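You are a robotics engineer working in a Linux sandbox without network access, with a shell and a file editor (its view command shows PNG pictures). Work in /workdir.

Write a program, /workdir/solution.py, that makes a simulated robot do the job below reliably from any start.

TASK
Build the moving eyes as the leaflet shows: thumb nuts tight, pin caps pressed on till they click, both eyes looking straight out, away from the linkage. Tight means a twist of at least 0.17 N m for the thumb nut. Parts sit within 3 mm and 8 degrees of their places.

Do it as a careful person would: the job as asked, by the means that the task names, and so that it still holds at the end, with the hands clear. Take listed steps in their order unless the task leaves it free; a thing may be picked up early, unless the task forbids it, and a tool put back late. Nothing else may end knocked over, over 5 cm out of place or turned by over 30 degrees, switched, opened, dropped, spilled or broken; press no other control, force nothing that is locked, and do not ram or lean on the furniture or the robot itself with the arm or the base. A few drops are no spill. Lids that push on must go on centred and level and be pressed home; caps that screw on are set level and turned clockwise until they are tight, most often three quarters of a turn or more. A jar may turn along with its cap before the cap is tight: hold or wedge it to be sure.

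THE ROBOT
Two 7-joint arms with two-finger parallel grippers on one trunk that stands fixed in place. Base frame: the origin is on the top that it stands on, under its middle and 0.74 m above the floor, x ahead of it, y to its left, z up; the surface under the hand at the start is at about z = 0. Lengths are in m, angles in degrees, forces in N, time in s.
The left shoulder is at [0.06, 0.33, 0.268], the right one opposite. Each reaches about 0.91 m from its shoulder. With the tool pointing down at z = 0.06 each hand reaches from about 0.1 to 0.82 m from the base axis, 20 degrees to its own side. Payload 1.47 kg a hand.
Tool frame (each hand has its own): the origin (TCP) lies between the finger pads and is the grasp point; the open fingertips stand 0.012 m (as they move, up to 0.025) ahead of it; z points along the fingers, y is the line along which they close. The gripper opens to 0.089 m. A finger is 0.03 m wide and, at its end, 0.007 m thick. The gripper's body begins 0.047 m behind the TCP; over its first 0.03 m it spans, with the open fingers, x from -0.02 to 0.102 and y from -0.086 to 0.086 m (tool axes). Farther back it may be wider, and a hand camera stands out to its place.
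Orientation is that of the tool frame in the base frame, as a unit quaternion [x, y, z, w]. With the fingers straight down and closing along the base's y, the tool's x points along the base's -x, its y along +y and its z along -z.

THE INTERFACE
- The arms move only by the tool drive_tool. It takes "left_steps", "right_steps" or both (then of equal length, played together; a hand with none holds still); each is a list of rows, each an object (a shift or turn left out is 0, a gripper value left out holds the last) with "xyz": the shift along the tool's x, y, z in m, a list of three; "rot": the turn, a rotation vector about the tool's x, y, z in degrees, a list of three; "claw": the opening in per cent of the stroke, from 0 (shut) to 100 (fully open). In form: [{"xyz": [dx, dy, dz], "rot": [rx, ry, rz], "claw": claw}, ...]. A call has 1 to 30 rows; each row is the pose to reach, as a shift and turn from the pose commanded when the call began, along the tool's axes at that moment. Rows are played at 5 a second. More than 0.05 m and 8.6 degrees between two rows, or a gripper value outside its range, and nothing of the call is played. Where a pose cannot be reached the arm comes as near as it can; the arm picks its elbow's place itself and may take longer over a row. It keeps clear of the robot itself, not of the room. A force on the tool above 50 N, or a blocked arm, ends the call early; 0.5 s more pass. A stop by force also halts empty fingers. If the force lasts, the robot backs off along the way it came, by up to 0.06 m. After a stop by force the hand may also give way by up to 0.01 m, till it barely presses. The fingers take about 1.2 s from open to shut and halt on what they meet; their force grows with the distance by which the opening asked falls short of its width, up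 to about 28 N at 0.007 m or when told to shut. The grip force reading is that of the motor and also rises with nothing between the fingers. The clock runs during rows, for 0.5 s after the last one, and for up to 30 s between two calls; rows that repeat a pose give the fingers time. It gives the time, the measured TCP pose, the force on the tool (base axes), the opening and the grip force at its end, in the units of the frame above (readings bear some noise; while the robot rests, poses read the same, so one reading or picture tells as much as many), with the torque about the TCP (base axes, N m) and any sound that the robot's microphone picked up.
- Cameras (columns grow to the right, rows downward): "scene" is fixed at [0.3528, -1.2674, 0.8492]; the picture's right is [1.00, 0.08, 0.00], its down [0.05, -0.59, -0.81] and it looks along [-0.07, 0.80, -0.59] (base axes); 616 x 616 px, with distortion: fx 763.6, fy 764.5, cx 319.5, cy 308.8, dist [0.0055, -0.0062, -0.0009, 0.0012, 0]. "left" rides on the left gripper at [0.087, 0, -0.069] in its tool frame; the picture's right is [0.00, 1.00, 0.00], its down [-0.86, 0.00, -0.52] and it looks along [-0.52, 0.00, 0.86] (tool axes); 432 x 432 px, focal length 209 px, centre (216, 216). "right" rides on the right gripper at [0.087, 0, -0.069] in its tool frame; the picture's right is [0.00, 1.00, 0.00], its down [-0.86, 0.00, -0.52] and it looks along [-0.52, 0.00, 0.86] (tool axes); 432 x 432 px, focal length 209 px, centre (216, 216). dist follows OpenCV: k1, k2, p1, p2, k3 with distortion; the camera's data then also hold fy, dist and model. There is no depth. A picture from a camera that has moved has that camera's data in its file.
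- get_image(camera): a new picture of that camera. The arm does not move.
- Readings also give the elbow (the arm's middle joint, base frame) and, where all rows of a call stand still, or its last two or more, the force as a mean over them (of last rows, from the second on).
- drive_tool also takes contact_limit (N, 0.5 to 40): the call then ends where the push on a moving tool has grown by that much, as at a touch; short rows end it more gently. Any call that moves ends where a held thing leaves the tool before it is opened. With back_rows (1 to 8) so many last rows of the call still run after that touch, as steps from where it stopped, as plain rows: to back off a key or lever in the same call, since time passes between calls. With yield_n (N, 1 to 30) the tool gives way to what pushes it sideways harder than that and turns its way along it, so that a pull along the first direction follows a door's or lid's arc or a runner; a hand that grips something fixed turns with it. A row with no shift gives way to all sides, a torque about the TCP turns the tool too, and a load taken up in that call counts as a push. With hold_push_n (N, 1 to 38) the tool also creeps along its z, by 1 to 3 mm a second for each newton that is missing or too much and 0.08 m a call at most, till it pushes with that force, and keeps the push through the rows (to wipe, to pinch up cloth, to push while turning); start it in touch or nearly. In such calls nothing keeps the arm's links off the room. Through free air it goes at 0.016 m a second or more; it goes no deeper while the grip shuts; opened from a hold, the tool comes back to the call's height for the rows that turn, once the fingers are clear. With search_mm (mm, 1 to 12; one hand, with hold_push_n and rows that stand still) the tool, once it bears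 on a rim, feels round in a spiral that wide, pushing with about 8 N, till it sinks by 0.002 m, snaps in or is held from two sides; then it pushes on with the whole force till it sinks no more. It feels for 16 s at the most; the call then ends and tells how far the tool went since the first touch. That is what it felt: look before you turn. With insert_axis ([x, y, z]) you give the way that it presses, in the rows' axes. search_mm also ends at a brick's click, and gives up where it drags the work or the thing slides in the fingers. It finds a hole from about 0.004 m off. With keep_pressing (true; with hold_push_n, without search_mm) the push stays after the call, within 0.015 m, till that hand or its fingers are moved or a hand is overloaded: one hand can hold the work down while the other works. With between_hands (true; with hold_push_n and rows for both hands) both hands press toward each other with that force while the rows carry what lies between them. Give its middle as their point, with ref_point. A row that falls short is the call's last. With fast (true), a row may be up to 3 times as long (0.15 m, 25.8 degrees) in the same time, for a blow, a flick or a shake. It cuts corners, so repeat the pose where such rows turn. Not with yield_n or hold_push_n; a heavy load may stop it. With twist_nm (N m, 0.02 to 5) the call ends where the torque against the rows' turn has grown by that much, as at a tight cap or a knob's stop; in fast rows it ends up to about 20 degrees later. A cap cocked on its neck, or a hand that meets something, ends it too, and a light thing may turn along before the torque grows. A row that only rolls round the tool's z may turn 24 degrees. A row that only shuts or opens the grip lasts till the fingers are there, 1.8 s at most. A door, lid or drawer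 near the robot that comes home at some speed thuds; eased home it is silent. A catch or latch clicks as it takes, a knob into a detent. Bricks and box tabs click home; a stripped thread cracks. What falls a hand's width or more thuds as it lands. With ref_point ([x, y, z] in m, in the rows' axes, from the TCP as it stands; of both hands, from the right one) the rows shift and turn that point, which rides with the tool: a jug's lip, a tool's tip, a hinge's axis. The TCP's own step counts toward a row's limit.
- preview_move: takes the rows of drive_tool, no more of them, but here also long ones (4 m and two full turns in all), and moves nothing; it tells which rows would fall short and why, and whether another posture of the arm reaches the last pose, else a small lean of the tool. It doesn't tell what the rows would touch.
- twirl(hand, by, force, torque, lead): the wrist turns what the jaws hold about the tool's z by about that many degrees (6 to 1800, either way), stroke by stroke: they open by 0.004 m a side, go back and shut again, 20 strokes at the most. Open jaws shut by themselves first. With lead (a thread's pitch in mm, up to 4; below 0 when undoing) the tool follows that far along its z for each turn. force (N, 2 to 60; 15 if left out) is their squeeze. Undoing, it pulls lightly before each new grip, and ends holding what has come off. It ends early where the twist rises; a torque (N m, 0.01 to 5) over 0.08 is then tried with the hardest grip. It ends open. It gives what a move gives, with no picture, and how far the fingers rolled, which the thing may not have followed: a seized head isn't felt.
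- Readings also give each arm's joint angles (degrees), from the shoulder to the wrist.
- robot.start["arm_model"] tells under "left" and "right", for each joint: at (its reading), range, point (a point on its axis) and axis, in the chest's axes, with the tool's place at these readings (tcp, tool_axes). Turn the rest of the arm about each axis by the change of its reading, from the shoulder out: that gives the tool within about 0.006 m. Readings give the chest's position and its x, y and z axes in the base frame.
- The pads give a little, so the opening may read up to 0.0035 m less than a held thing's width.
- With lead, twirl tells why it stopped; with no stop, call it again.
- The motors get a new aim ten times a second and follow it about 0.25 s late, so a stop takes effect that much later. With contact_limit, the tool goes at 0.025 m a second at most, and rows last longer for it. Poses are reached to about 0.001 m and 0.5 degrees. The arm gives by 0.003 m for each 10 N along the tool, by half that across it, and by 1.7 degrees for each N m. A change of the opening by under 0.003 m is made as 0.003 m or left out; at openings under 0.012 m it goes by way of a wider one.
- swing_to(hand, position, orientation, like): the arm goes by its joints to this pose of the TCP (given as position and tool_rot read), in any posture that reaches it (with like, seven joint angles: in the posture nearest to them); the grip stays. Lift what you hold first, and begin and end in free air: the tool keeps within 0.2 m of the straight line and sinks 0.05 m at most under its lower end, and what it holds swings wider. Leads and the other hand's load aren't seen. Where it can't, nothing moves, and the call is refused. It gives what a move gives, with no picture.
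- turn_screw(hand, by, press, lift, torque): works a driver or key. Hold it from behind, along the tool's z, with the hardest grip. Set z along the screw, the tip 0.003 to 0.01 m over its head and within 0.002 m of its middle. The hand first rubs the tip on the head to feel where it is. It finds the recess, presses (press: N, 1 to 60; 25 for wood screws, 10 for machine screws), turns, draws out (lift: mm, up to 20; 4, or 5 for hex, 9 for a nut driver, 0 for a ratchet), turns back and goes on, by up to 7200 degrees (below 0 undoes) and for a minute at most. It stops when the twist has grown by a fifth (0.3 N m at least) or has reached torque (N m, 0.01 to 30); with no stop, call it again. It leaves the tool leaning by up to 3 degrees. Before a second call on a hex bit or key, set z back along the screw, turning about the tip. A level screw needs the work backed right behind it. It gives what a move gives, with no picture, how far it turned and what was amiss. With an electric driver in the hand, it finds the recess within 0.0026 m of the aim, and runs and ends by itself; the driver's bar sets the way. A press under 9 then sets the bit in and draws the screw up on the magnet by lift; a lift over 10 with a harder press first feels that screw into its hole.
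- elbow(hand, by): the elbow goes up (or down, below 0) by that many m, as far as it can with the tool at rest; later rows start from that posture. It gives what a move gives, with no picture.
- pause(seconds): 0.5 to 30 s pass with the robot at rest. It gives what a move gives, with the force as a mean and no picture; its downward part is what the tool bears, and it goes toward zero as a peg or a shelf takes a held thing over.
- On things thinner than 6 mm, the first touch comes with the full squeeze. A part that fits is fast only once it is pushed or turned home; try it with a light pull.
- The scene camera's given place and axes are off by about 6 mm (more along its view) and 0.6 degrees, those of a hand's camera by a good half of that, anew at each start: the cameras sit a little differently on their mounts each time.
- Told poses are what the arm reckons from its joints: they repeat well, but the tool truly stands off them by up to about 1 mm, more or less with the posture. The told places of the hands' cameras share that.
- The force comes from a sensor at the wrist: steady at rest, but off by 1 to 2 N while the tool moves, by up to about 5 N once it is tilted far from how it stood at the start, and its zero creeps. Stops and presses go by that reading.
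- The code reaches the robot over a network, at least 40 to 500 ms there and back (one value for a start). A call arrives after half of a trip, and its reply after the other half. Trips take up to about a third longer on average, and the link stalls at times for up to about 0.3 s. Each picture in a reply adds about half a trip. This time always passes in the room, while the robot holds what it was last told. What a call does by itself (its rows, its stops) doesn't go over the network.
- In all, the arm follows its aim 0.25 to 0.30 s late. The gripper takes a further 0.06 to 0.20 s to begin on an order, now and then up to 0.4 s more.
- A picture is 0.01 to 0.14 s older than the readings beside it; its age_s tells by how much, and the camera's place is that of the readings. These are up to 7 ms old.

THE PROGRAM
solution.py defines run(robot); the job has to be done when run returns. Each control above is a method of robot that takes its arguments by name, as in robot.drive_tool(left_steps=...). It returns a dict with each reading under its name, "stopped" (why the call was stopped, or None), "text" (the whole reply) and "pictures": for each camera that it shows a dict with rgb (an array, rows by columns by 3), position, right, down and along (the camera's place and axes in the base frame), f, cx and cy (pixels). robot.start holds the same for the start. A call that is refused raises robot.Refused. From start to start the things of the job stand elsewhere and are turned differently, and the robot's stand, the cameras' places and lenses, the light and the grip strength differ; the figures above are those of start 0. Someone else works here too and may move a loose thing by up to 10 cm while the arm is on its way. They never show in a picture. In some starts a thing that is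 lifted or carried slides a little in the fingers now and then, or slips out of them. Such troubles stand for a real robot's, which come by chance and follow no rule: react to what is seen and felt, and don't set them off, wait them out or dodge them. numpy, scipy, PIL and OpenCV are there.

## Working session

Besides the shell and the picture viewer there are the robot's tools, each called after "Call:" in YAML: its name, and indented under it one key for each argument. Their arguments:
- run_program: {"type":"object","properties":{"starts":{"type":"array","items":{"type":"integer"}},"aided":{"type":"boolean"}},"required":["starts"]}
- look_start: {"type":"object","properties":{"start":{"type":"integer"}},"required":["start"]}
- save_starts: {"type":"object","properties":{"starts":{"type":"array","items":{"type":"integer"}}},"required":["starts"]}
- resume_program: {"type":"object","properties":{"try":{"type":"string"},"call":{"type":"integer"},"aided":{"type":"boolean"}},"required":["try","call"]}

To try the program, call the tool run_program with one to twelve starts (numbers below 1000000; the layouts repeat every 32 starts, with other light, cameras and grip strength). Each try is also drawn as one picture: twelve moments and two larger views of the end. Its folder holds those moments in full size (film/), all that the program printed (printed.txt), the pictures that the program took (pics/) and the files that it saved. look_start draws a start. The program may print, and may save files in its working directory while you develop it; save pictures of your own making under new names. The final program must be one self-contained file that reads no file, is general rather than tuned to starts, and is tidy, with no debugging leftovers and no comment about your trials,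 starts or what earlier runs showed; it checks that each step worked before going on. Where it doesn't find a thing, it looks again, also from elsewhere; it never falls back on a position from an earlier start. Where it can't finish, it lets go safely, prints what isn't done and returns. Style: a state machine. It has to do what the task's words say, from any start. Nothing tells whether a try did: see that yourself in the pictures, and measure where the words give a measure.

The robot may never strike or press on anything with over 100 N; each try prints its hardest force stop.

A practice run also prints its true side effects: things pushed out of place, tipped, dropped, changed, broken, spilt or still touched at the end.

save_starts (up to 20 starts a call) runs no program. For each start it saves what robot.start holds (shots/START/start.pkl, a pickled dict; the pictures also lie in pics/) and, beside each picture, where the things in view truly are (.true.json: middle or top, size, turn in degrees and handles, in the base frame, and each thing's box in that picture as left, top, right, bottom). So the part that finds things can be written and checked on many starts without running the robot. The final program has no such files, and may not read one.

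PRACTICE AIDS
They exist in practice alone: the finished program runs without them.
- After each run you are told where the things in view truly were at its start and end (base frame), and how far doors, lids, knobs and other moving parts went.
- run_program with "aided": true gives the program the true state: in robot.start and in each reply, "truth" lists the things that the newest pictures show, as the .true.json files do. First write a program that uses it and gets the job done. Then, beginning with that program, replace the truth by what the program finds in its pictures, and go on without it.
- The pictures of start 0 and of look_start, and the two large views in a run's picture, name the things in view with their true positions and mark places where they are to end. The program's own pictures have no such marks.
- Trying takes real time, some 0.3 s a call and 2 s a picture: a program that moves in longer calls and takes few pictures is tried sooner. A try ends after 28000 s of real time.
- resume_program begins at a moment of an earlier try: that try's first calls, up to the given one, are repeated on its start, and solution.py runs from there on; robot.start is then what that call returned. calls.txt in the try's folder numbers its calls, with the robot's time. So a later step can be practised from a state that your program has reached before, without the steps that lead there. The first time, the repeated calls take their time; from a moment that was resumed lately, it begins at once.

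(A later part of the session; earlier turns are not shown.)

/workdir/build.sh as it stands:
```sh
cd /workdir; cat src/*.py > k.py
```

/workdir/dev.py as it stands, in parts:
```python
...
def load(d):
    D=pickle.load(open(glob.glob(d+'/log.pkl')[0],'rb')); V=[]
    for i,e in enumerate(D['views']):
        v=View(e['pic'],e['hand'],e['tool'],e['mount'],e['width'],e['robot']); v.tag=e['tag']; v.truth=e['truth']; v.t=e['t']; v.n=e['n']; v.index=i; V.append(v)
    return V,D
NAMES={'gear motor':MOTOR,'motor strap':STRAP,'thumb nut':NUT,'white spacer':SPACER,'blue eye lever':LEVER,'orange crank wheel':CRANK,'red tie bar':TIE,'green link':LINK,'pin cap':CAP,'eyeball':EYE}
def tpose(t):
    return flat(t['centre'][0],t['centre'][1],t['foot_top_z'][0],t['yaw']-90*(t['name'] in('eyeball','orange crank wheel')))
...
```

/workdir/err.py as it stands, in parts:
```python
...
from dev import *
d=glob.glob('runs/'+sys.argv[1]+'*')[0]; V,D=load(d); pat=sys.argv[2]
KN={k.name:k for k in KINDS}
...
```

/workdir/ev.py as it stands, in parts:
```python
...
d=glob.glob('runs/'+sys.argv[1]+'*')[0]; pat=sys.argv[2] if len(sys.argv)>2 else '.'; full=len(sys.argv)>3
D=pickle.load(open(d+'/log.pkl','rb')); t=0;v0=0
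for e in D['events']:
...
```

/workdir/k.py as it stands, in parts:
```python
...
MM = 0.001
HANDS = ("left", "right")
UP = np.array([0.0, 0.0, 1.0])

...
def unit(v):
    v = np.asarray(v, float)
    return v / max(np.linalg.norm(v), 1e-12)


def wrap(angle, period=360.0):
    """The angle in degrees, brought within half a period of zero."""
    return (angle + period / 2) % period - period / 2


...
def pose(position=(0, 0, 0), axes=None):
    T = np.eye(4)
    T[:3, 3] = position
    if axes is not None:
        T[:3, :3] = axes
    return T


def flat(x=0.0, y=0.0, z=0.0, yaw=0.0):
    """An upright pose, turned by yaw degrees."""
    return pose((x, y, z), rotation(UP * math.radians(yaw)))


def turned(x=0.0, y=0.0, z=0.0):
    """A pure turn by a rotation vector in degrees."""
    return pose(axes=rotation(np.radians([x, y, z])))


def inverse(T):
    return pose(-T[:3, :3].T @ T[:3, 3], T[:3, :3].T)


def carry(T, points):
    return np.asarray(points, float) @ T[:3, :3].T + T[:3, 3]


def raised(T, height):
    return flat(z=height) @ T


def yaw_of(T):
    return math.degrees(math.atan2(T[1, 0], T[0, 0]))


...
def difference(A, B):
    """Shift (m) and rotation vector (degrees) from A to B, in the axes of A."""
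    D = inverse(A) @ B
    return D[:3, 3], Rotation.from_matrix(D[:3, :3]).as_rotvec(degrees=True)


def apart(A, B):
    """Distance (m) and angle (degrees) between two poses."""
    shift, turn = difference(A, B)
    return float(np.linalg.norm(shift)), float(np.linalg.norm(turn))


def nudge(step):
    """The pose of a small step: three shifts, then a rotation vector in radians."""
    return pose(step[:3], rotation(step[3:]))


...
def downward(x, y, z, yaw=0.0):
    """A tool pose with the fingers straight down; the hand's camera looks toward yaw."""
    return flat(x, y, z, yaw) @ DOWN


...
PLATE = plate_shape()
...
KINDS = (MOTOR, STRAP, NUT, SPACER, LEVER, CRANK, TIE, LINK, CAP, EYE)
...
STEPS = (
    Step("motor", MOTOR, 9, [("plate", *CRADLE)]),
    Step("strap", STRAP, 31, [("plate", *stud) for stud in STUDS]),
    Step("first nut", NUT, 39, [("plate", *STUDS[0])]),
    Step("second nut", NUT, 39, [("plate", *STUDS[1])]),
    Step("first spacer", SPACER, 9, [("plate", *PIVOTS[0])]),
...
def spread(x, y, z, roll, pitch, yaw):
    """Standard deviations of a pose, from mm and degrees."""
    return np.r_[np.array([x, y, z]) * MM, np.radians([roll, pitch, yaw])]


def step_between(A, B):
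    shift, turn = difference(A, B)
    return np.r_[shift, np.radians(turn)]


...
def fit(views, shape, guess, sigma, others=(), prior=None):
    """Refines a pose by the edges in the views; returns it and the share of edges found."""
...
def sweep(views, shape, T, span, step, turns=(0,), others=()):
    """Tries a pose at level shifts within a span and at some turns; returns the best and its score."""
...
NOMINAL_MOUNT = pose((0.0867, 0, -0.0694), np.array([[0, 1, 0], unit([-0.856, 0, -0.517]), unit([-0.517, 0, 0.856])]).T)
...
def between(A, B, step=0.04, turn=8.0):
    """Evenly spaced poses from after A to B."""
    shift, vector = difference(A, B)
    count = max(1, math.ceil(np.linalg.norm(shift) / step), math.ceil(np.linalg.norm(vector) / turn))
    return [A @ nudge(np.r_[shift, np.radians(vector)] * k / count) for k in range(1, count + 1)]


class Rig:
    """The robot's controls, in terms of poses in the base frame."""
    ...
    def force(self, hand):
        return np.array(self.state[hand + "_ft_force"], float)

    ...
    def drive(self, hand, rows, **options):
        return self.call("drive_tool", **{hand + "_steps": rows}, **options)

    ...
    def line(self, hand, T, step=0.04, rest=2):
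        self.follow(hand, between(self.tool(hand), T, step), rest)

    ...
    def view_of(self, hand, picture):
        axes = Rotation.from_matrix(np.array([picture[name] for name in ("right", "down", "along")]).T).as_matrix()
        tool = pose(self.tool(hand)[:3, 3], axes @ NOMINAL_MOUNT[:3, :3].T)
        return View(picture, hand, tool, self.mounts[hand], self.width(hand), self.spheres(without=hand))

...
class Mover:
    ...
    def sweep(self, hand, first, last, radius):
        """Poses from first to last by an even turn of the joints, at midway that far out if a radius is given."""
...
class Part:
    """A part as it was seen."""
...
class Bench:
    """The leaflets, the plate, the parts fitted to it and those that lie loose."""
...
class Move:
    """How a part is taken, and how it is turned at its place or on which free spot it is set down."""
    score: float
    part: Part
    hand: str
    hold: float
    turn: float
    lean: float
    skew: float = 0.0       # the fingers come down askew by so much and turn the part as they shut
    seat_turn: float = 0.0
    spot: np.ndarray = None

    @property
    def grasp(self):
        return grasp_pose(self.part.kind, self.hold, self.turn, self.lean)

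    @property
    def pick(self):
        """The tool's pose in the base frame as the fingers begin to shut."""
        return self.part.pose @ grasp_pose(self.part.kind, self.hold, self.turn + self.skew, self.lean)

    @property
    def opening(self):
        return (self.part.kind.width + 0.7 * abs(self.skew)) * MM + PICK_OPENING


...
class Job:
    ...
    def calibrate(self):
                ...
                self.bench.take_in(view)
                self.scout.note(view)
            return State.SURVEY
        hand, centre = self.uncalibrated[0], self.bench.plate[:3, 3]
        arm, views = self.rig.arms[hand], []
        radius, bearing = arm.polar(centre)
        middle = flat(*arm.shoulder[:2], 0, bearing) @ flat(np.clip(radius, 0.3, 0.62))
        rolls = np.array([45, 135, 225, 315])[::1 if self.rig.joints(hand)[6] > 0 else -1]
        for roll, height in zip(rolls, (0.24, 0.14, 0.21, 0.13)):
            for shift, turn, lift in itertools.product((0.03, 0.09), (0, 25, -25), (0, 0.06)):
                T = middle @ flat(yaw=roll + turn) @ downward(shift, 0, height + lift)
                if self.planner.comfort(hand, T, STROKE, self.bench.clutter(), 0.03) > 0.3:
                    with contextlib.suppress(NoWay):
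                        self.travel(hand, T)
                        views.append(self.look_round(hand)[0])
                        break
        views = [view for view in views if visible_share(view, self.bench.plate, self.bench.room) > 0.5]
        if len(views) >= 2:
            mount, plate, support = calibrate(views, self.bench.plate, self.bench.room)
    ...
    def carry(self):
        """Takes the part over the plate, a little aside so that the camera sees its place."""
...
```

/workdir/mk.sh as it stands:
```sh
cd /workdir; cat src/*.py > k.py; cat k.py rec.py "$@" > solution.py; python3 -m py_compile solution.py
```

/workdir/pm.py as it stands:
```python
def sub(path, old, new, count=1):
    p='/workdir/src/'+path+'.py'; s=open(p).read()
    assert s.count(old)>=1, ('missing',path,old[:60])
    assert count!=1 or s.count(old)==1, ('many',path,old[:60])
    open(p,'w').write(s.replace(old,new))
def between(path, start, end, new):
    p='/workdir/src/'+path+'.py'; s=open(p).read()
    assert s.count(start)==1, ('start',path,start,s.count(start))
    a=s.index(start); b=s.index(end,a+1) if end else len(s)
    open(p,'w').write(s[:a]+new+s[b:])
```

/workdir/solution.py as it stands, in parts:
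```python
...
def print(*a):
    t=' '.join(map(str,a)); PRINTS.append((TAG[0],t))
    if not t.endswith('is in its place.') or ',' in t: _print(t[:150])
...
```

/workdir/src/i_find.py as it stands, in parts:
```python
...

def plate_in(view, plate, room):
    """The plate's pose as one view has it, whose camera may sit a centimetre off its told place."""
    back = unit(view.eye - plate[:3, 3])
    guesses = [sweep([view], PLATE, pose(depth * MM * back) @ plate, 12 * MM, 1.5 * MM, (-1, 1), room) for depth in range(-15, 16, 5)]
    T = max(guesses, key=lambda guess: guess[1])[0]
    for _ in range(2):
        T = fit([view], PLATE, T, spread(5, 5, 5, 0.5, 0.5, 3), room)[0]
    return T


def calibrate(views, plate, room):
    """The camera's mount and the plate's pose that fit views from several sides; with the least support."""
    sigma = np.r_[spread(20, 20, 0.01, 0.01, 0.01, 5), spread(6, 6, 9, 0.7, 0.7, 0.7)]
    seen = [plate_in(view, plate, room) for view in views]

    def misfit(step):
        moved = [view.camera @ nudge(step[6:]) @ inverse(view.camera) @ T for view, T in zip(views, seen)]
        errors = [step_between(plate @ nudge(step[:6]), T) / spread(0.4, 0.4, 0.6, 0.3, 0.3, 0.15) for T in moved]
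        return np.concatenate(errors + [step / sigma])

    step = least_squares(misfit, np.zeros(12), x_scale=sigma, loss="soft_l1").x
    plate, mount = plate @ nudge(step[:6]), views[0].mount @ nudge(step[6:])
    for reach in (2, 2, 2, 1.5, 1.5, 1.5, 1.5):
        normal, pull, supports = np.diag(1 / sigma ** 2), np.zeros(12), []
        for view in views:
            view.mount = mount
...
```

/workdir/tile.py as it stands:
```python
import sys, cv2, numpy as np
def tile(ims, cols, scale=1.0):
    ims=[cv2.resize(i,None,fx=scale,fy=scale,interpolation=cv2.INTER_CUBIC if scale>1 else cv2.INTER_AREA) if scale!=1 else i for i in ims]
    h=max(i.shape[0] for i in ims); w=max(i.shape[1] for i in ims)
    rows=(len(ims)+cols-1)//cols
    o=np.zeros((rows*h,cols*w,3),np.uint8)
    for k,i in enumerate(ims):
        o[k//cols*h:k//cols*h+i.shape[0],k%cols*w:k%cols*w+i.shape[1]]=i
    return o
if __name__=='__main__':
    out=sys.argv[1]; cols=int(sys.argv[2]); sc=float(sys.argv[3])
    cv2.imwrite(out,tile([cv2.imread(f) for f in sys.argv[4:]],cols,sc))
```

```bash
cd /workdir && cat > mkexp.py <<'E'
import sys,pickle
from k import *
run,step=sys.argv[1],int(sys.argv[2])
D=pickle.load(open('runs/'+run+'/log.pkl','rb'))
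e=[e for e in D['events'] if e['tag']==f'{step}:aim'][0]; s=e['snap']; st=STEPS[step]
b=Bench.__new__(Bench); b.fitted={k:Part(None,T) for k,T in s['fitted'].items()}
seat=s['plate']@b.seat(st)@turned(z=s['move']['seat_turn'])
head=f"\nSEAT=np.array({flat(*seat[:3,3],yaw_of(seat)).tolist()})\nINH=np.array({s['in_hand'].tolist()})\nH={s['move']['hand']!r}\nST=STEPS[{step}]\nSTART={ {k:D['start'][k] for k in ('arm_model','chest position','chest axes')}!r}\nPL=np.array({s['plate'].tolist()})\nMNT=np.array({s['mounts'][s['move']['hand']].tolist()})\n"
open('solution.py','w').write(open('k.py').read()+head.replace('array(','np.array(').replace('np.np.','np.')+open(sys.argv[3]).read())
print('resume at',e['n'])
E
cat > x1.py <<'E'
def run(robot):
    robot.start={**robot.start,**START}
    rig=Rig(robot); kind=ST.kind; rig.mounts[H]=MNT
    tool=lambda: rig.tool(H)
    plate=PL; rel=inverse(PL)@SEAT; inh=INH
    def lower(goal,limit,pace):
        pace=max(pace,apart(tool(),goal)[0]/25)
        return rig.drive(H,rig.rows(H,between(tool(),goal,pace)+[goal]),contact_limit=limit)['stopped']
    for name in STRATS:
      for x,y,w in OFFS:
        seat=plate@rel; goal0=flat(*seat[:3,3],yaw_of(seat))@inverse(inh)
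        rig.line(H,raised(goal0,(kind.entry+6)*MM))
        o=robot.get_image(camera=H); v=rig.view_of(H,o['pictures'][H]); tr=[t for t in o['truth'] if kind.name in t['name']]
        tr=min(tr,key=lambda t:np.linalg.norm(np.array(t['centre'])-seat[:3,3]))
        plate,_=fit([v],PLATE,plate,spread(3,3,0.7,0.15,0.15,2),[(kind.shape,tool()@inh)])
        seat=plate@rel; goal=flat(*seat[:3,3],yaw_of(seat))@flat(x*MM,y*MM,0,w)@inverse(inh)
        rig.line(H,raised(goal,(kind.entry+2)*MM)); t0=rig.state['t']; ax=(-tool()[2,:3]).tolist(); note=''
        if lower(raised(goal,(kind.entry-3.5)*MM),3,0.7*MM):
            if name[0]=='S':
                r=rig.drive(H,[{}]*5,hold_push_n=float(name[1:]),search_mm=2,insert_axis=ax); note=(r['stopped'] or '')[28:60]
            if name[0]=='W':
                a=np.arange(1,27)*2*np.pi/6.5; rad=np.linspace(0.4,1.5,26)*MM
                rows=[{'xyz':[q*math.cos(b),q*math.sin(b),0]} for q,b in zip(rad,a)]+[{}]*4
                r=rig.drive(H,rows,hold_push_n=float(name[1:])); note=(r['stopped'] or '')[28:60]
            if name[0]=='Y':
                r=rig.drive(H,[{}]*15,hold_push_n=float(name[1:]),yield_n=1); note=(r['stopped'] or '')[28:60]
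        else: note='free'
        d=difference(goal0@inh,tool()@inh)
        print(f"{name} {x},{y},{w} tilt_before {tr['tilt']} -> {np.round(d[0]*1e3,1)} rot {np.round(d[1],1)} F{rig.force(H)} {rig.state['t']-t0:.0f}s {note}")
        rig.line(H,raised(tool(),(kind.entry+6)*MM-d[0][2]),step=0.004)
STRATS=['S5','W4','Y7']
OFFS=[(0,0,0),(1,0,0),(-1,0.5,0),(0,-1,0),(0.5,0.5,1)]
E
python3 mkexp.py 021_start2 0 x1.py; grep -c . runs/021_start2/calls.txt; sed -n 1,3p runs/021_start2/calls.txt | cut -c1-150; python3 ev.py 021_start2/ '^0:(carry|aim)' | head -2; grep -n -m3 'contact_limit.: 3\|contact_limit=3' runs/021_start2/calls.txt | cut -c1-200
```

```text
resume at 99
1071
1 0.1 s get_image
2 1.3 s drive_tool
3 1.4 s get_imageTraceback (most recent call last):
  File "/workdir/ev.py", line 4, in <module>
    D=pickle.load(open(d+'/log.pkl','rb')); t=0;v0=0
                  ~~~~^^^^^^^^^^^^^^^^^^^
FileNotFoundError: [Errno 2] No such file or directory: 'runs/021_start2/film/log.pkl'
```

Call:
resume_program:
  try: "runs/021_start2"
  call: 99
  aided: true

```text
start 2: the program ran to its end; ended at 374 s after 88 calls; force stops 0; side effects: me motor is still touched; picture: runs/022_start2/film.png
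truly, at the start (base frame, m): eye drive plate middle [0.327, -0.149, 0.024], turned -42.0 degrees; white spacer middle [0.498, -0.186, 0.009], turned 24.0 degrees; blue eye lever middle [0.402, -0.019, 0.013], turned -97.0 degrees; eyeball middle [0.281, 0.096, 0.017], turned 28.0 degrees; white spacer middle [0.211, 0.159, 0.009], turned -47.0 degrees; blue eye lever middle [0.1, -0.174, 0.013], turned 101.0 degrees; eyeball middle [0.173, 0.061, 0.017], turned 150.0 degrees; gear motor middle [0.499, -0.441, 0.017], turned -152.0 degrees; motor strap middle [0.562, -0.317, 0.004], turned 174.0 degrees; orange crank wheel middle [0.176, -0.242, 0.014], turned -2.0 degrees; red tie bar middle [0.138, 0.165, 0.012], turned -40.0 degrees; green link middle [0.711, -0.222, 0.004], turned -45.0 degrees; thumb nut middle [0.306, -0.354, 0.007], turned -58.0 degrees; thumb nut middle [0.492, -0.249, 0.007], turned 58.0 degrees; pin cap middle [0.362, 0.061, 0.007], turned 80.0 degrees; pin cap middle [0.155, -0.105, 0.007], turned 177.0 degrees
truly, at the end (base frame, m): eye drive plate middle [0.327, -0.149, 0.024], turned -43.0 degrees; white spacer middle [0.498, -0.186, 0.009], turned 24.0 degrees; blue eye lever middle [0.402, -0.019, 0.013], turned -97.0 degrees; eyeball middle [0.281, 0.096, 0.017], turned 28.0 degrees; white spacer middle [0.211, 0.159, 0.009], turned -47.0 degrees; blue eye lever middle [0.1, -0.174, 0.013], turned 101.0 degrees; eyeball middle [0.173, 0.061, 0.017], turned 150.0 degrees; gear motor middle [0.396, -0.164, 0.041], turned -46.0 degrees; motor strap middle [0.562, -0.317, 0.004], turned 174.0 degrees; orange crank wheel middle [0.176, -0.242, 0.014], turned -2.0 degrees; red tie bar middle [0.138, 0.165, 0.012], turned -40.0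 degrees; green link middle [0.711, -0.222, 0.004], turned -45.0 degrees; thumb nut middle [0.306, -0.354, 0.007], turned -58.0 degrees; thumb nut middle [0.492, -0.249, 0.007], turned 58.0 degrees; pin cap middle [0.362, 0.061, 0.007], turned 80.0 degrees; pin cap middle [0.155, -0.105, 0.007], turned 177.0 degrees
S5 0,0,0 tilt_before 0 -> [2.8 2.2 6.7] rot [-0.2 -0.5  2.6] F[-1.1 -1.2  5.6] 19s 
S5 1,0,0 tilt_before 0 -> [ 0.4 -2.1  6.1] rot [ 0.2 -0.3  2.2] F[ 1.8 -0.8  4.1] 19s 
S5 -1,0.5,0 tilt_before 1 -> [-1.  -1.5  5.9] rot [-0.3 -0.1  1.6] F[ 0.9 -1.9  5.5] 19s 
S5 0,-1,0 tilt_before 1 -> [-0.4  2.3 -1.8] rot [ 0.3 -0.2  4. ] F[ 0.5 -0.3  1. ] 14s ): it sank and bears again, or i
S5 0.5,0.5,1 tilt_before 1 -> [-1.1 -1.8  5.3] rot [-0.6 -0.4  2.1] F[1.6 0.7 2.1] 19s 
W4 0,0,0 tilt_before 1 -> [ 0.4 -0.2  5.2] rot [ 0.1 -0.6 -0.2] F[-0.9  0.   3.9] 9s 
W4 1,0,0 tilt_before 0 -> [ 0.5 -0.6  5.2] rot [ 0.2 -0.2 -0.2] F[0.1 0.4 3.6] 9s 
W4 -1,0.5,0 tilt_before 0 -> [-1.6  1.1  5.3] rot [ 0.1 -0.2  0.1] F[0.1 0.1 4.4] 9s 
W4 0,-1,0 tilt_before 0 -> [-0.1 -0.8  5.1] rot [-0.1 -0.3  0. ] F[-0.7  0.1  4.5] 10s 
W4 0.5,0.5,1 tilt_before 0 -> [0.2 0.7 5.1] rot [-0.  -0.3  1.2] F[-1.3 -0.2  3.7] 9s 
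Y7 0,0,0 tilt_before 0 -> [-0.4  0.2  4.6] rot [ 0.  -0.1  0.1] F[1.  0.1 1.7] 3s free
Y7 1,0,0 tilt_before 0 -> [0.9 0.9 5. ] rot [ 0.1 -0.2 -0.3] F[ 2.  -0.2  6. ] 6s 
Y7 -1,0.5,0 tilt_before 0 -> [-1.2  2.6  5.1] rot [ 0.2 -0.5  0. ] F[ 0.5 -1.   7.2] 6s 
Y7 0,-1,0 tilt_before 1 -> [0.7 0.6 4.7] rot [ 0.4 -0.6 -0.2] F[2.  0.2 4.8] 6s 
Y7 0.5,0.5,1 tilt_before 1 -> [0.6 0.  4.9] rot [ 0.2 -0.3  1.3] F[ 1.   0.2 -0.5] 2s free
```

```bash
cd /workdir && sed -i "s|d=glob.glob('runs/'+sys.argv\[1\]+'\*')\[0\]|d='runs/'+sys.argv[1]|" ev.py err.py && python3 err.py 021_start2 '^0:(grasp|carry|aim)' | head -8; python3 - <<'E'
from dev import *
for r in sorted(glob.glob('runs/021_*')):
    D=pickle.load(open(r+'/log.pkl','rb'))
    m=D['events'][-1]['snap']['mounts']
    print(r[9:],*[(h[0],difference(NOMINAL_MOUNT,m[h])[0].__mul__(1000).round(1).tolist(),(NOMINAL_MOUNT[:3,:3]@difference(NOMINAL_MOUNT,m[h])[1]).round(2).tolist()) for h in m],sum('calibrate' in v['tag'] for v in D['views']))
E
```

```text
23 0:grasp r plate [12.2  5.   0.2] -5.9 tilt0.03
26 0:grasp r plate [12.2  5.   0.2] -5.9 tilt0.03 | held [-0.7  3.3  0. ] -5.7 inhand [-4.4  0.  34.2]
27 0:carry r plate [-2.4  7.  -0.8] -5.8 tilt0.18 | held [ 0.1 -0.5  0.2] -0.4 inhand [-3.8 -0.8 34.3]
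28 0:aim r plate [-0.7  4.3 -0.2] -5.9 tilt0.05 | held [ 0.2 -0.6  0.3] -0.8 inhand [-3.6 -0.8 34.2]
29 0:carry r plate [-2.1  6.4 -0.2] -5.9 tilt0.05 | held [-0.5 -1.   0.4] -0.1 inhand [-4.  -0.9 34.2]
30 0:aim r plate [-0.5  4.3 -0.2] -5.9 tilt0.03 | held [ 0.3 -0.9 -0.3] -1.0 inhand [-4.  -1.  34.3]
31 0:carry r plate [-2.   6.2  0. ] -5.9 tilt0.04 | held [-0.9 -1.1 -0. ] -2.0 inhand [-4.1 -1.8 34.3]
32 0:aim r plate [-0.7  4.1 -0.4] -5.9 tilt0.02 | held [-1.4 -2.3 -0.2] -3.0 inhand [-4.  -2.3 34.3]
start10 ('l', [2.3, 2.0, -6.5], [0.37, -0.22, -0.75]) ('r', [-0.3, -0.5, -1.2], [0.16, -0.16, -1.03]) 8
start11 ('l', [3.1, 3.4, -8.8], [0.02, -0.64, 1.43]) ('r', [-1.2, -3.8, 0.8], [-0.05, -0.07, 0.01]) 8
start12 ('l', [-1.7, 0.4, 0.3], [0.01, 0.24, 0.58]) ('r', [-5.5, -1.3, -2.5], [-0.1, -0.19, -0.82]) 8
start17 ('l', [-0.5, 0.8, 1.1], [-0.16, -0.2, -1.36]) ('r', [1.0, 3.9, -1.3], [-0.16, -0.25, 0.76]) 8
start2 ('l', [5.7, -2.6, -2.8], [0.02, -0.12, 1.81]) ('r', [8.2, 0.9, -2.0], [-0.06, 0.02, 4.96]) 8
start21 ('l', [4.6, 0.6, -3.2], [0.06, -0.55, -0.93]) ('r', [-0.5, -0.9, 0.0], [0.06, -0.3, 0.27]) 8
start3 ('l', [-1.3, 0.3, -6.6], [-0.23, -0.01, -1.29]) ('r', [0.9, 2.5, -8.6], [0.26, -0.19, 0.64]) 8
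start4 ('l', [3.3, 1.4, -3.1], [0.5, -0.44, 0.94]) ('r', [2.8, -2.0, -8.6], [0.15, -0.64, 0.04]) 8
start6 ('l', [0.7, 0.2, -7.0], [0.2, 0.31, -0.42]) ('r', [0.8, -1.3, 2.5], [-0.15, 0.16, 0.34]) 8
start7 ('l', [1.1, -2.1, -6.6], [-0.24, -0.17, 1.91]) ('r', [-1.6, -1.2, 8.9], [0.0, -0.09, -0.38]) 8
start8 ('l', [-0.7, -3.6, -3.5], [0.06, 0.44, 1.01]) ('r', [1.8, -3.2, 2.6], [0.18, 0.03, -1.72]) 8
start9 ('l', [2.5, -1.0, 0.4], [0.2, 0.26, 1.26]) ('r', [-2.3, 0.5, -2.8], [-0.21, 0.16, 1.38]) 8
```

View /workdir/tmp/a.png

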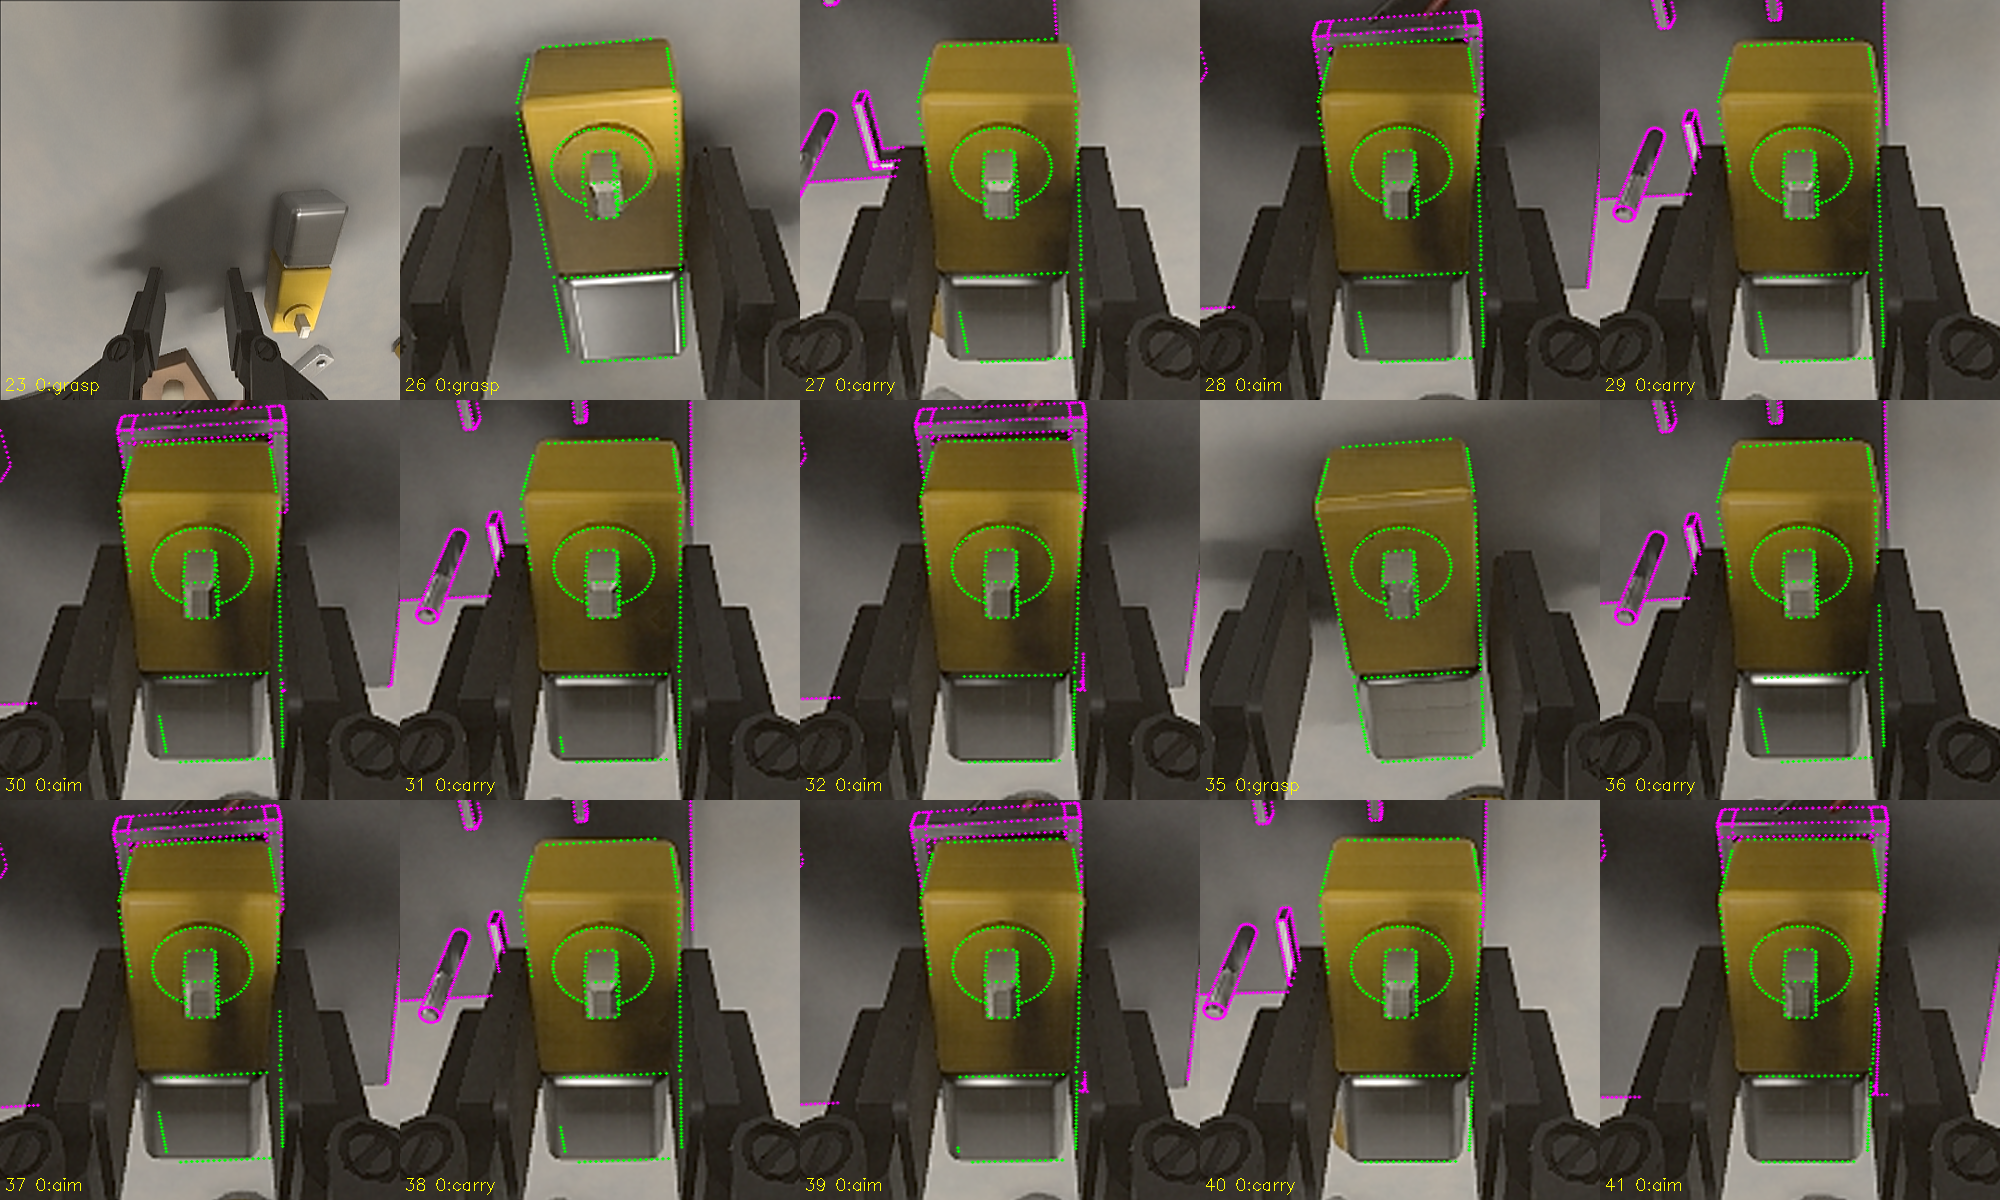

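```bash
cd /workdir && python3 - <<'E'
from pm import *
between('i_find','def plate_in(view','\n\n# ----' if '\n\n# ----' in open('src/i_find.py').read()[200:] else None,'''def plate_in(view, plate, room):
    """The plate's pose as one view has it, whose camera may sit a centimetre off its told place."""
    back = unit(view.eye - plate[:3, 3])
    guesses = [sweep([view], PLATE, pose(depth * MM * back) @ plate, 12 * MM, 1.5 * MM, (-1, 1), room) for depth in range(-15, 16, 5)]
    return fit([view], PLATE, max(guesses, key=lambda guess: guess[1])[0], spread(5, 5, 5, 0.5, 0.5, 3), room)[0]


def calibrate(views, plate, room):
    """The camera's mount and the plate's pose that fit views from several sides; with the least support."""
    sigma = np.r_[spread(20, 20, 0.01, 0.01, 0.01, 5), spread(4, 4, 7, 0.3, 0.3, 0.25)]
    seen, step = [plate_in(view, plate, room) for view in views], np.zeros(12)

    def misfit(step):
        moved = [view.tool @ NOMINAL_MOUNT @ nudge(step[6:]) @ inverse(view.camera) @ T for view, T in zip(views, seen)]
        errors = [step_between(plate @ nudge(step[:6]), T) / spread(0.4, 0.4, 0.4, 0.15, 0.15, 0.15) for T in moved]
        return np.concatenate(errors + [step / sigma])

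    for _ in range(3):
        step = least_squares(misfit, step, x_scale=sigma, loss="soft_l1", f_scale=2).x
        for view in views:
            view.mount = NOMINAL_MOUNT @ nudge(step[6:])
        seen, supports = zip(*(fit([view], PLATE, plate @ nudge(step[:6]), spread(3, 3, 3, 0.5, 0.5, 1), room) for view in views))
    plate = plate @ nudge(step[:6])
    return views[0].mount, flat(*plate[:2, 3], 0, yaw_of(plate)), min(supports)
''')
sub('m_job','''        for roll, height in zip(rolls, (0.24, 0.14, 0.21, 0.13)):
            for shift, turn, lift in itertools.product((0.03, 0.09), (0, 25, -25), (0, 0.06)):
                T = middle @ flat(yaw=roll + turn) @ downward(shift, 0, height + lift)''','''        for roll, (ahead, aside, height) in zip(rolls, ((-0.03, 0.07, 0.23), (0.03, 0, 0.14), (-0.03, -0.07, 0.21), (0.03, 0, 0.13))):
            for shift, turn, lift in itertools.product((0, 0.06, 0.12), (0, 25, -25), (0, 0.06)):
                T = middle @ flat(yaw=roll + turn) @ downward(ahead + shift, aside, height + lift)''')
E
sh build.sh; cat > d19.py <<'E'
from dev import *
import sys
np.set_printoptions(precision=2,suppress=True)
KN={k.name:k for k in KINDS}; M={}
for r in sorted(glob.glob('runs/'+sys.argv[1]+'*')):
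    V,D=load(r)
    P=[tpose(t) for v in V for t in v.truth or [] if 'plate' in t['name']][0]; P[2,3]=0
    for h in HANDS:
        views=[v for v in V if 'calibrate' in v.tag and v.hand==h][:4]
        for v in views: v.mount=NOMINAL_MOUNT
        m,T,s=calibrate(views,P@flat(0.004,-0.003,0,0.7),[]); M[r,h]=m
        ys=[];ws=[]
        for v in V:
            b=D['views'][v.index]['before']
            if v.hand==h and v.tag.endswith(':carry') and b['in_hand'] is not None and len(ys)<14 and v.tag!=V[v.index-2].tag:
                v.mount=m; k=KN[b['move']['kind']]
                U,s2=fit([v],k.shape,v.tool@b['in_hand'],spread(1.5,1.5,0.3,0.3,0.3,0.01 if k.round else 2)); U=inverse(v.tool)@U
                ys.append(U[1,3]*1e3)
                if not k.round: ws.append(math.degrees(math.asin(U[1,0]))*np.sign(U[0,0]))
        d=difference(NOMINAL_MOUNT,m)
        print(r[9:],h[0],(NOMINAL_MOUNT[:3,:3]@d[1]),'P',(T-P)[:2,3]*1e3,f'{wrap(yaw_of(T)-yaw_of(P)):.2f} s{s:.2f} y {np.mean(ys):.2f}±{np.std(ys):.2f} yaw',np.round(ws,1)[:7])
pickle.dump(M,open('tmp/mounts.pkl','wb'))
E
python3 d19.py 021 2>&1
```

```text
numpy/_core/fromnumeric.py:3860: RuntimeWarning: Mean of empty slice.
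  return _methods._mean(a, axis=axis, dtype=dtype,
numpy/_core/_methods.py:144: RuntimeWarning: invalid value encountered in scalar divide
  ret = ret.dtype.type(ret / rcount)
numpy/_core/_methods.py:222: RuntimeWarning: Degrees of freedom <= 0 for slice
  ret = _var(a, axis=axis, dtype=dtype, out=out, ddof=ddof,
numpy/_core/_methods.py:180: RuntimeWarning: invalid value encountered in divide
  arrmean = um.true_divide(arrmean, div, out=arrmean,
numpy/_core/_methods.py:214: RuntimeWarning: invalid value encountered in scalar divide
  ret = ret.dtype.type(ret / rcount)
start10 l [ 0.29 -0.3   0.03] P [-0.42 -0.45] 0.10 s0.74 y -0.06±0.19 yaw []
start10 r [ 0.08 -0.17  0.01] P [-0.46 -0.37] 0.24 s0.83 y 0.06±0.03 yaw [-0.3 -0.5]
start11 l [ 0.03 -0.65 -0.01] P [-0.36 -0.7 ] -0.03 s0.82 y -0.08±0.11 yaw [0.5 0.3 0.6 0.2 0.2]
start11 r [-0.05 -0.17 -0.01] P [-0.46 -0.84] -0.43 s0.77 y -0.37±0.23 yaw [0.2 0.5 0.2]
start12 l [-0.04  0.24  0.  ] P [-0.44 -0.74] -0.06 s0.85 y -0.11±0.10 yaw [0.1]
start12 r [-0.01 -0.23  0.01] P [-0.21 -0.53] -0.00 s0.84 y -0.10±0.11 yaw [-0.4  0.  -0.1  0.  -0.3 -0.1]
start17 l [-0.21 -0.24 -0.04] P [ 0.28 -0.24] 0.06 s0.81 y 0.05±0.00 yaw [0.2]
start17 r [-0.13 -0.27 -0.02] P [-0.07 -0.06] 0.27 s0.79 y -0.19±0.16 yaw [-0.2]
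start2 l [-0.03 -0.08 -0.02] P [-0.58  0.1 ] -0.59 s0.84 y nan±nan yaw []
start2 r [-0.1  -0.02 -0.02] P [0.21 0.13] -0.90 s0.87 y -0.26±0.08 yaw [-0.   0.4  0.5  0.7  0.7  0.6  0.2]
start21 l [ 0.02 -0.51 -0.02] P [0.1  0.18] -0.27 s0.80 y 0.07±0.13 yaw [-0.3  0.1  0.5]
start21 r [ 0.01 -0.19  0.  ] P [ 0.1  -0.03] 0.01 s0.82 y 0.03±0.10 yaw [-0.1  0.8 -0.1]
start3 l [-0.36  0.02 -0.07] P [ 0.18 -0.05] 0.08 s0.79 y 0.08±0.21 yaw [-0.4 -0.2 -0.1  0.1  0.3  0.2  0.2]
start3 r [ 0.15 -0.11  0.02] P [-1.17 -0.23] 0.04 s0.85 y -0.18±0.09 yaw [0.1 0.1]
start4 l [ 0.37 -0.42  0.06] P [-0.95 -0.76] -0.10 s0.85 y -0.27±0.15 yaw [0.4 0.3 0.1 0.1]
start4 r [ 0.07 -0.55  0.  ] P [-0.94 -0.71] -0.04 s0.76 y -0.03±0.24 yaw [ 0.2 -0.2]
start6 l [ 0.03  0.16 -0.  ] P [ 1.   -0.98] 0.37 s0.84 y -0.04±0.23 yaw [-0.3 -0.2]
start6 r [-0.19  0.08 -0.03] P [ 0.3  -0.15] 0.62 s0.87 y 0.14±0.14 yaw [-0.1 -0.4 -0.2  0.2 -0.3]
start7 l [-0.12 -0.21 -0.01] P [ 0.14 -0.04] 0.21 s0.82 y -0.01±0.09 yaw [0.4 0.2]
start7 r [-0.01 -0.09 -0.  ] P [-0.6  -0.18] 0.22 s0.82 y 0.22±0.43 yaw [-0.4 -0.1 -0.1 -0.2]
start8 l [0.01 0.43 0.01] P [0.01 0.84] 0.24 s0.87 y 0.04±0.18 yaw [ 0.   0.1 -0.2 -0.5]
start8 r [0.13 0.05 0.  ] P [0.06 0.27] -0.19 s0.85 y -0.29±0.10 yaw [0.3 0.  0.2]
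start9 l [0.14 0.19 0.02] P [ 0.06 -0.21] 0.14 s0.87 y -0.24±0.13 yaw [-0.1]
start9 r [-0.15  0.04 -0.01] P [-0.04 -0.19] 0.31 s0.80 y 0.02±0.26 yaw [ 0.  -0.4 -0.1  0.  -0.2]
```

```bash
cd /workdir && cat > d23.py <<'E'
from dev import *
import sys,re
np.set_printoptions(precision=1,suppress=True)
KN={k.name:k for k in KINDS}
def near(e,kind,p):
    c=[t for t in e['truth'] or [] if NAMES.get(t['name']) is kind]
    return min(c,key=lambda t:np.linalg.norm(np.array(t['centre'][:2])-p[:2]),default=None)
for r in sorted(glob.glob('runs/'+sys.argv[1]+'*')):
    D=pickle.load(open(r+'/log.pkl','rb')); W=D['views']; out=[]; ref=None; v0=0
    for ev in D['events']:
        vs=W[v0:ev['views']]; v0=ev['views']; s=ev['snap']; st=ev['tag'].split(':')[1]
        if s is None or not s['move']: continue
        k=KN[s['move']['kind']]
        if vs and ('between the' in ev['out'] or 'not where' in ev['out']):
            t=near(vs[-1],k,s['move']['pose'][:3,3])
            out.append(f"{ev['tag']} v{v0-1} off {None if t is None else round(1e3*np.linalg.norm(np.array(t['centre'][:2])-s['move']['pose'][:2,3]))}")
        if vs and st in('grasp','carry','aim') and s['in_hand'] is not None:
            e=vs[-1]; t=near(e,k,(e['tool']@s['in_hand'])[:3,3])
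            if t:
                c=carry(inverse(e['tool']),t['centre'])*1e3
                if st=='grasp': ref=c,0
                elif ref is not None and (np.abs(c-ref[0])[[0,2]].max()>2 or abs(t['tilt']-ref[1])>2):
                    out.append(f"{ev['tag']} v{v0-1} SLIDE {c-ref[0]} tilt{t['tilt']}"); ref=c,t['tilt']
        if 'left the tool' in ev['out'] or 'apart' in ev['out']:
            c=[c for c in D['calls'] if c[0]<=ev['n'] and 'left_position' in c[3]][-1]; p=np.array(c[3][s['move']['hand']+'_position'])
            t=near(W[v0],k,p); out.append(f"{ev['tag']} v{v0} SLIP at {p*1e3} -> {t and (t['centre'],t['tilt'])}")
    print(r[9:],' | '.join(out)[:520])
E
python3 d23.py 021
```

```text
start10 1:aim v32 SLIDE [0.2 1.9 2.5] tilt0 | 2:grasp v35 off 4 | 2:grasp v38 off 4 | 2:grasp v41 off 4 | 2:carry v45 SLIDE [ 0.2 -0.8  2.6] tilt0 | 5:carry v92 SLIP at [291.8   9.3 122.3] -> ([0.256, -0.127, 0.018], 0)
start11 0:approach v22 off 7 | 4:grasp v85 off 93 | 6:carry v101 SLIDE [-0.9 -2.   1.3] tilt3 | 6:carry v106 SLIP at [239.2 -60.6 112.7] -> ([0.243, -0.022, 0.013], 0) | 11:carry v144 SLIDE [-249.6 -146.7   77.9] tilt0 | 11:aim v145 SLIDE [  0.5  25.4 -19.4] tilt0 | 12:carry v149 SLIDE [-348.   -21.3   74.8] tilt0 | 12:aim v150 SLIDE [ -1.1  25.4 -20.2] tilt0
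start12 12:carry v129 SLIDE [-191.4  -44.4   76.7] tilt0 | 12:aim v130 SLIDE [  1.9  25.  -19.8] tilt0 | 14:carry v139 SLIDE [-189.8  -41.1  124.3] tilt0 | 14:aim v140 SLIDE [ -2.3  24.9 -16. ] tilt0
start17 0:grasp v23 off 86 | 4:carry v80 SLIP at [ 280.7 -145.3   98.4] -> ([0.276, -0.143, 0.018], 0) | 4:grasp v82 off 5
start2 0:grasp v23 off 65 | 1:carry v85 SLIDE [ 0.5 -5.  -1.2] tilt5 | 1:carry v94 SLIDE [-0.3 -2.1 -1.6] tilt6
start21 0:grasp v23 off 72 | 3:carry v55 SLIP at [ 484.2 -282.6   97.4] -> ([0.566, -0.319, 0.007], 0) | 3:approach v56 off 94 | 6:carry v94 SLIDE [1.  0.4 1.4] tilt3 | 11:carry v119 SLIDE [-114.  -528.8   74.8] tilt0 | 11:aim v120 SLIDE [  0.   27.3 -18.9] tilt0 | 12:carry v124 SLIDE [ 0.8 -0.5  2.6] tilt0 | 14:carry v134 SLIDE [-192.9  -22.   126.3] tilt0 | 14:aim v135 SLIDE [ -4.2  26.4 -17.8] tilt0
start3 11:carry v166 SLIDE [-400.9  -17.8   78. ] tilt0 | 11:aim v167 SLIDE [  1.8  27.9 -18.5] tilt0 | 13:carry v176 SLIDE [-195.7  -58.    77.3] tilt0 | 13:aim v177 SLIDE [  0.   24.1 -11.2] tilt0
start4 2:approach v33 off 4 | 12:carry v117 SLIDE [111.5  88.5  77.5] tilt0 | 12:aim v118 SLIDE [ -1.7  27.7 -19.9] tilt0 | 13:carry v122 SLIDE [ 111.1 -293.5   78.3] tilt0 | 13:aim v123 SLIDE [ -0.8  27.7 -11.8] tilt0
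start6 6:carry v82 SLIDE [0.1 0.9 1.4] tilt4 | 7:grasp v95 off 70 | 12:carry v129 SLIDE [  29.4 -121.4   75.9] tilt0 | 12:aim v130 SLIDE [ -1.3  30.1 -18.5] tilt0 | 13:carry v134 SLIDE [-84.7 -62.7  32.9] tilt0 | 13:aim v135 SLIDE [ -1.   28.9 -12.6] tilt0
start7 5:grasp v74 off 51 | 7:aim v93 SLIDE [-2.5 -1.9  0.3] tilt0 | 12:grasp v118 off 234 | 12:grasp v121 off 234 | 12:grasp v124 off 234 | 12:carry v128 SLIDE [ -85.1 -167.2   76.1] tilt0 | 12:aim v129 SLIDE [  0.6  22.5 -18.2] tilt0 | 14:carry v138 SLIDE [-90.  -22.5  83.1] tilt0 | 14:aim v139 SLIDE [  2.   24.  -17.9] tilt0
start8 1:approach v27 off 5 | 1:approach v30 off 2 | 1:approach v33 off 3 | 2:approach v41 off 5 | 9:grasp v113 off 3 | 12:carry v145 SLIDE [-20.9 -31.5  31.5] tilt0 | 12:aim v146 SLIDE [ -2.2  27.8 -18.5] tilt0 | 13:carry v150 SLIDE [248.2 107.8  32.8] tilt0 | 13:aim v151 SLIDE [ -0.6  28.4 -12.3] tilt0
start9 2:grasp v35 off 56 | 11:carry v125 SLIDE [ 119.1 -389.2   78.3] tilt0 | 11:aim v126 SLIDE [ -5.6  18.6 -21.8] tilt0 | 14:carry v140 SLIDE [-190.1  -73.8   82. ] tilt0 | 14:aim v141 SLIDE [ -2.3  28.7 -16.4] tilt0
```

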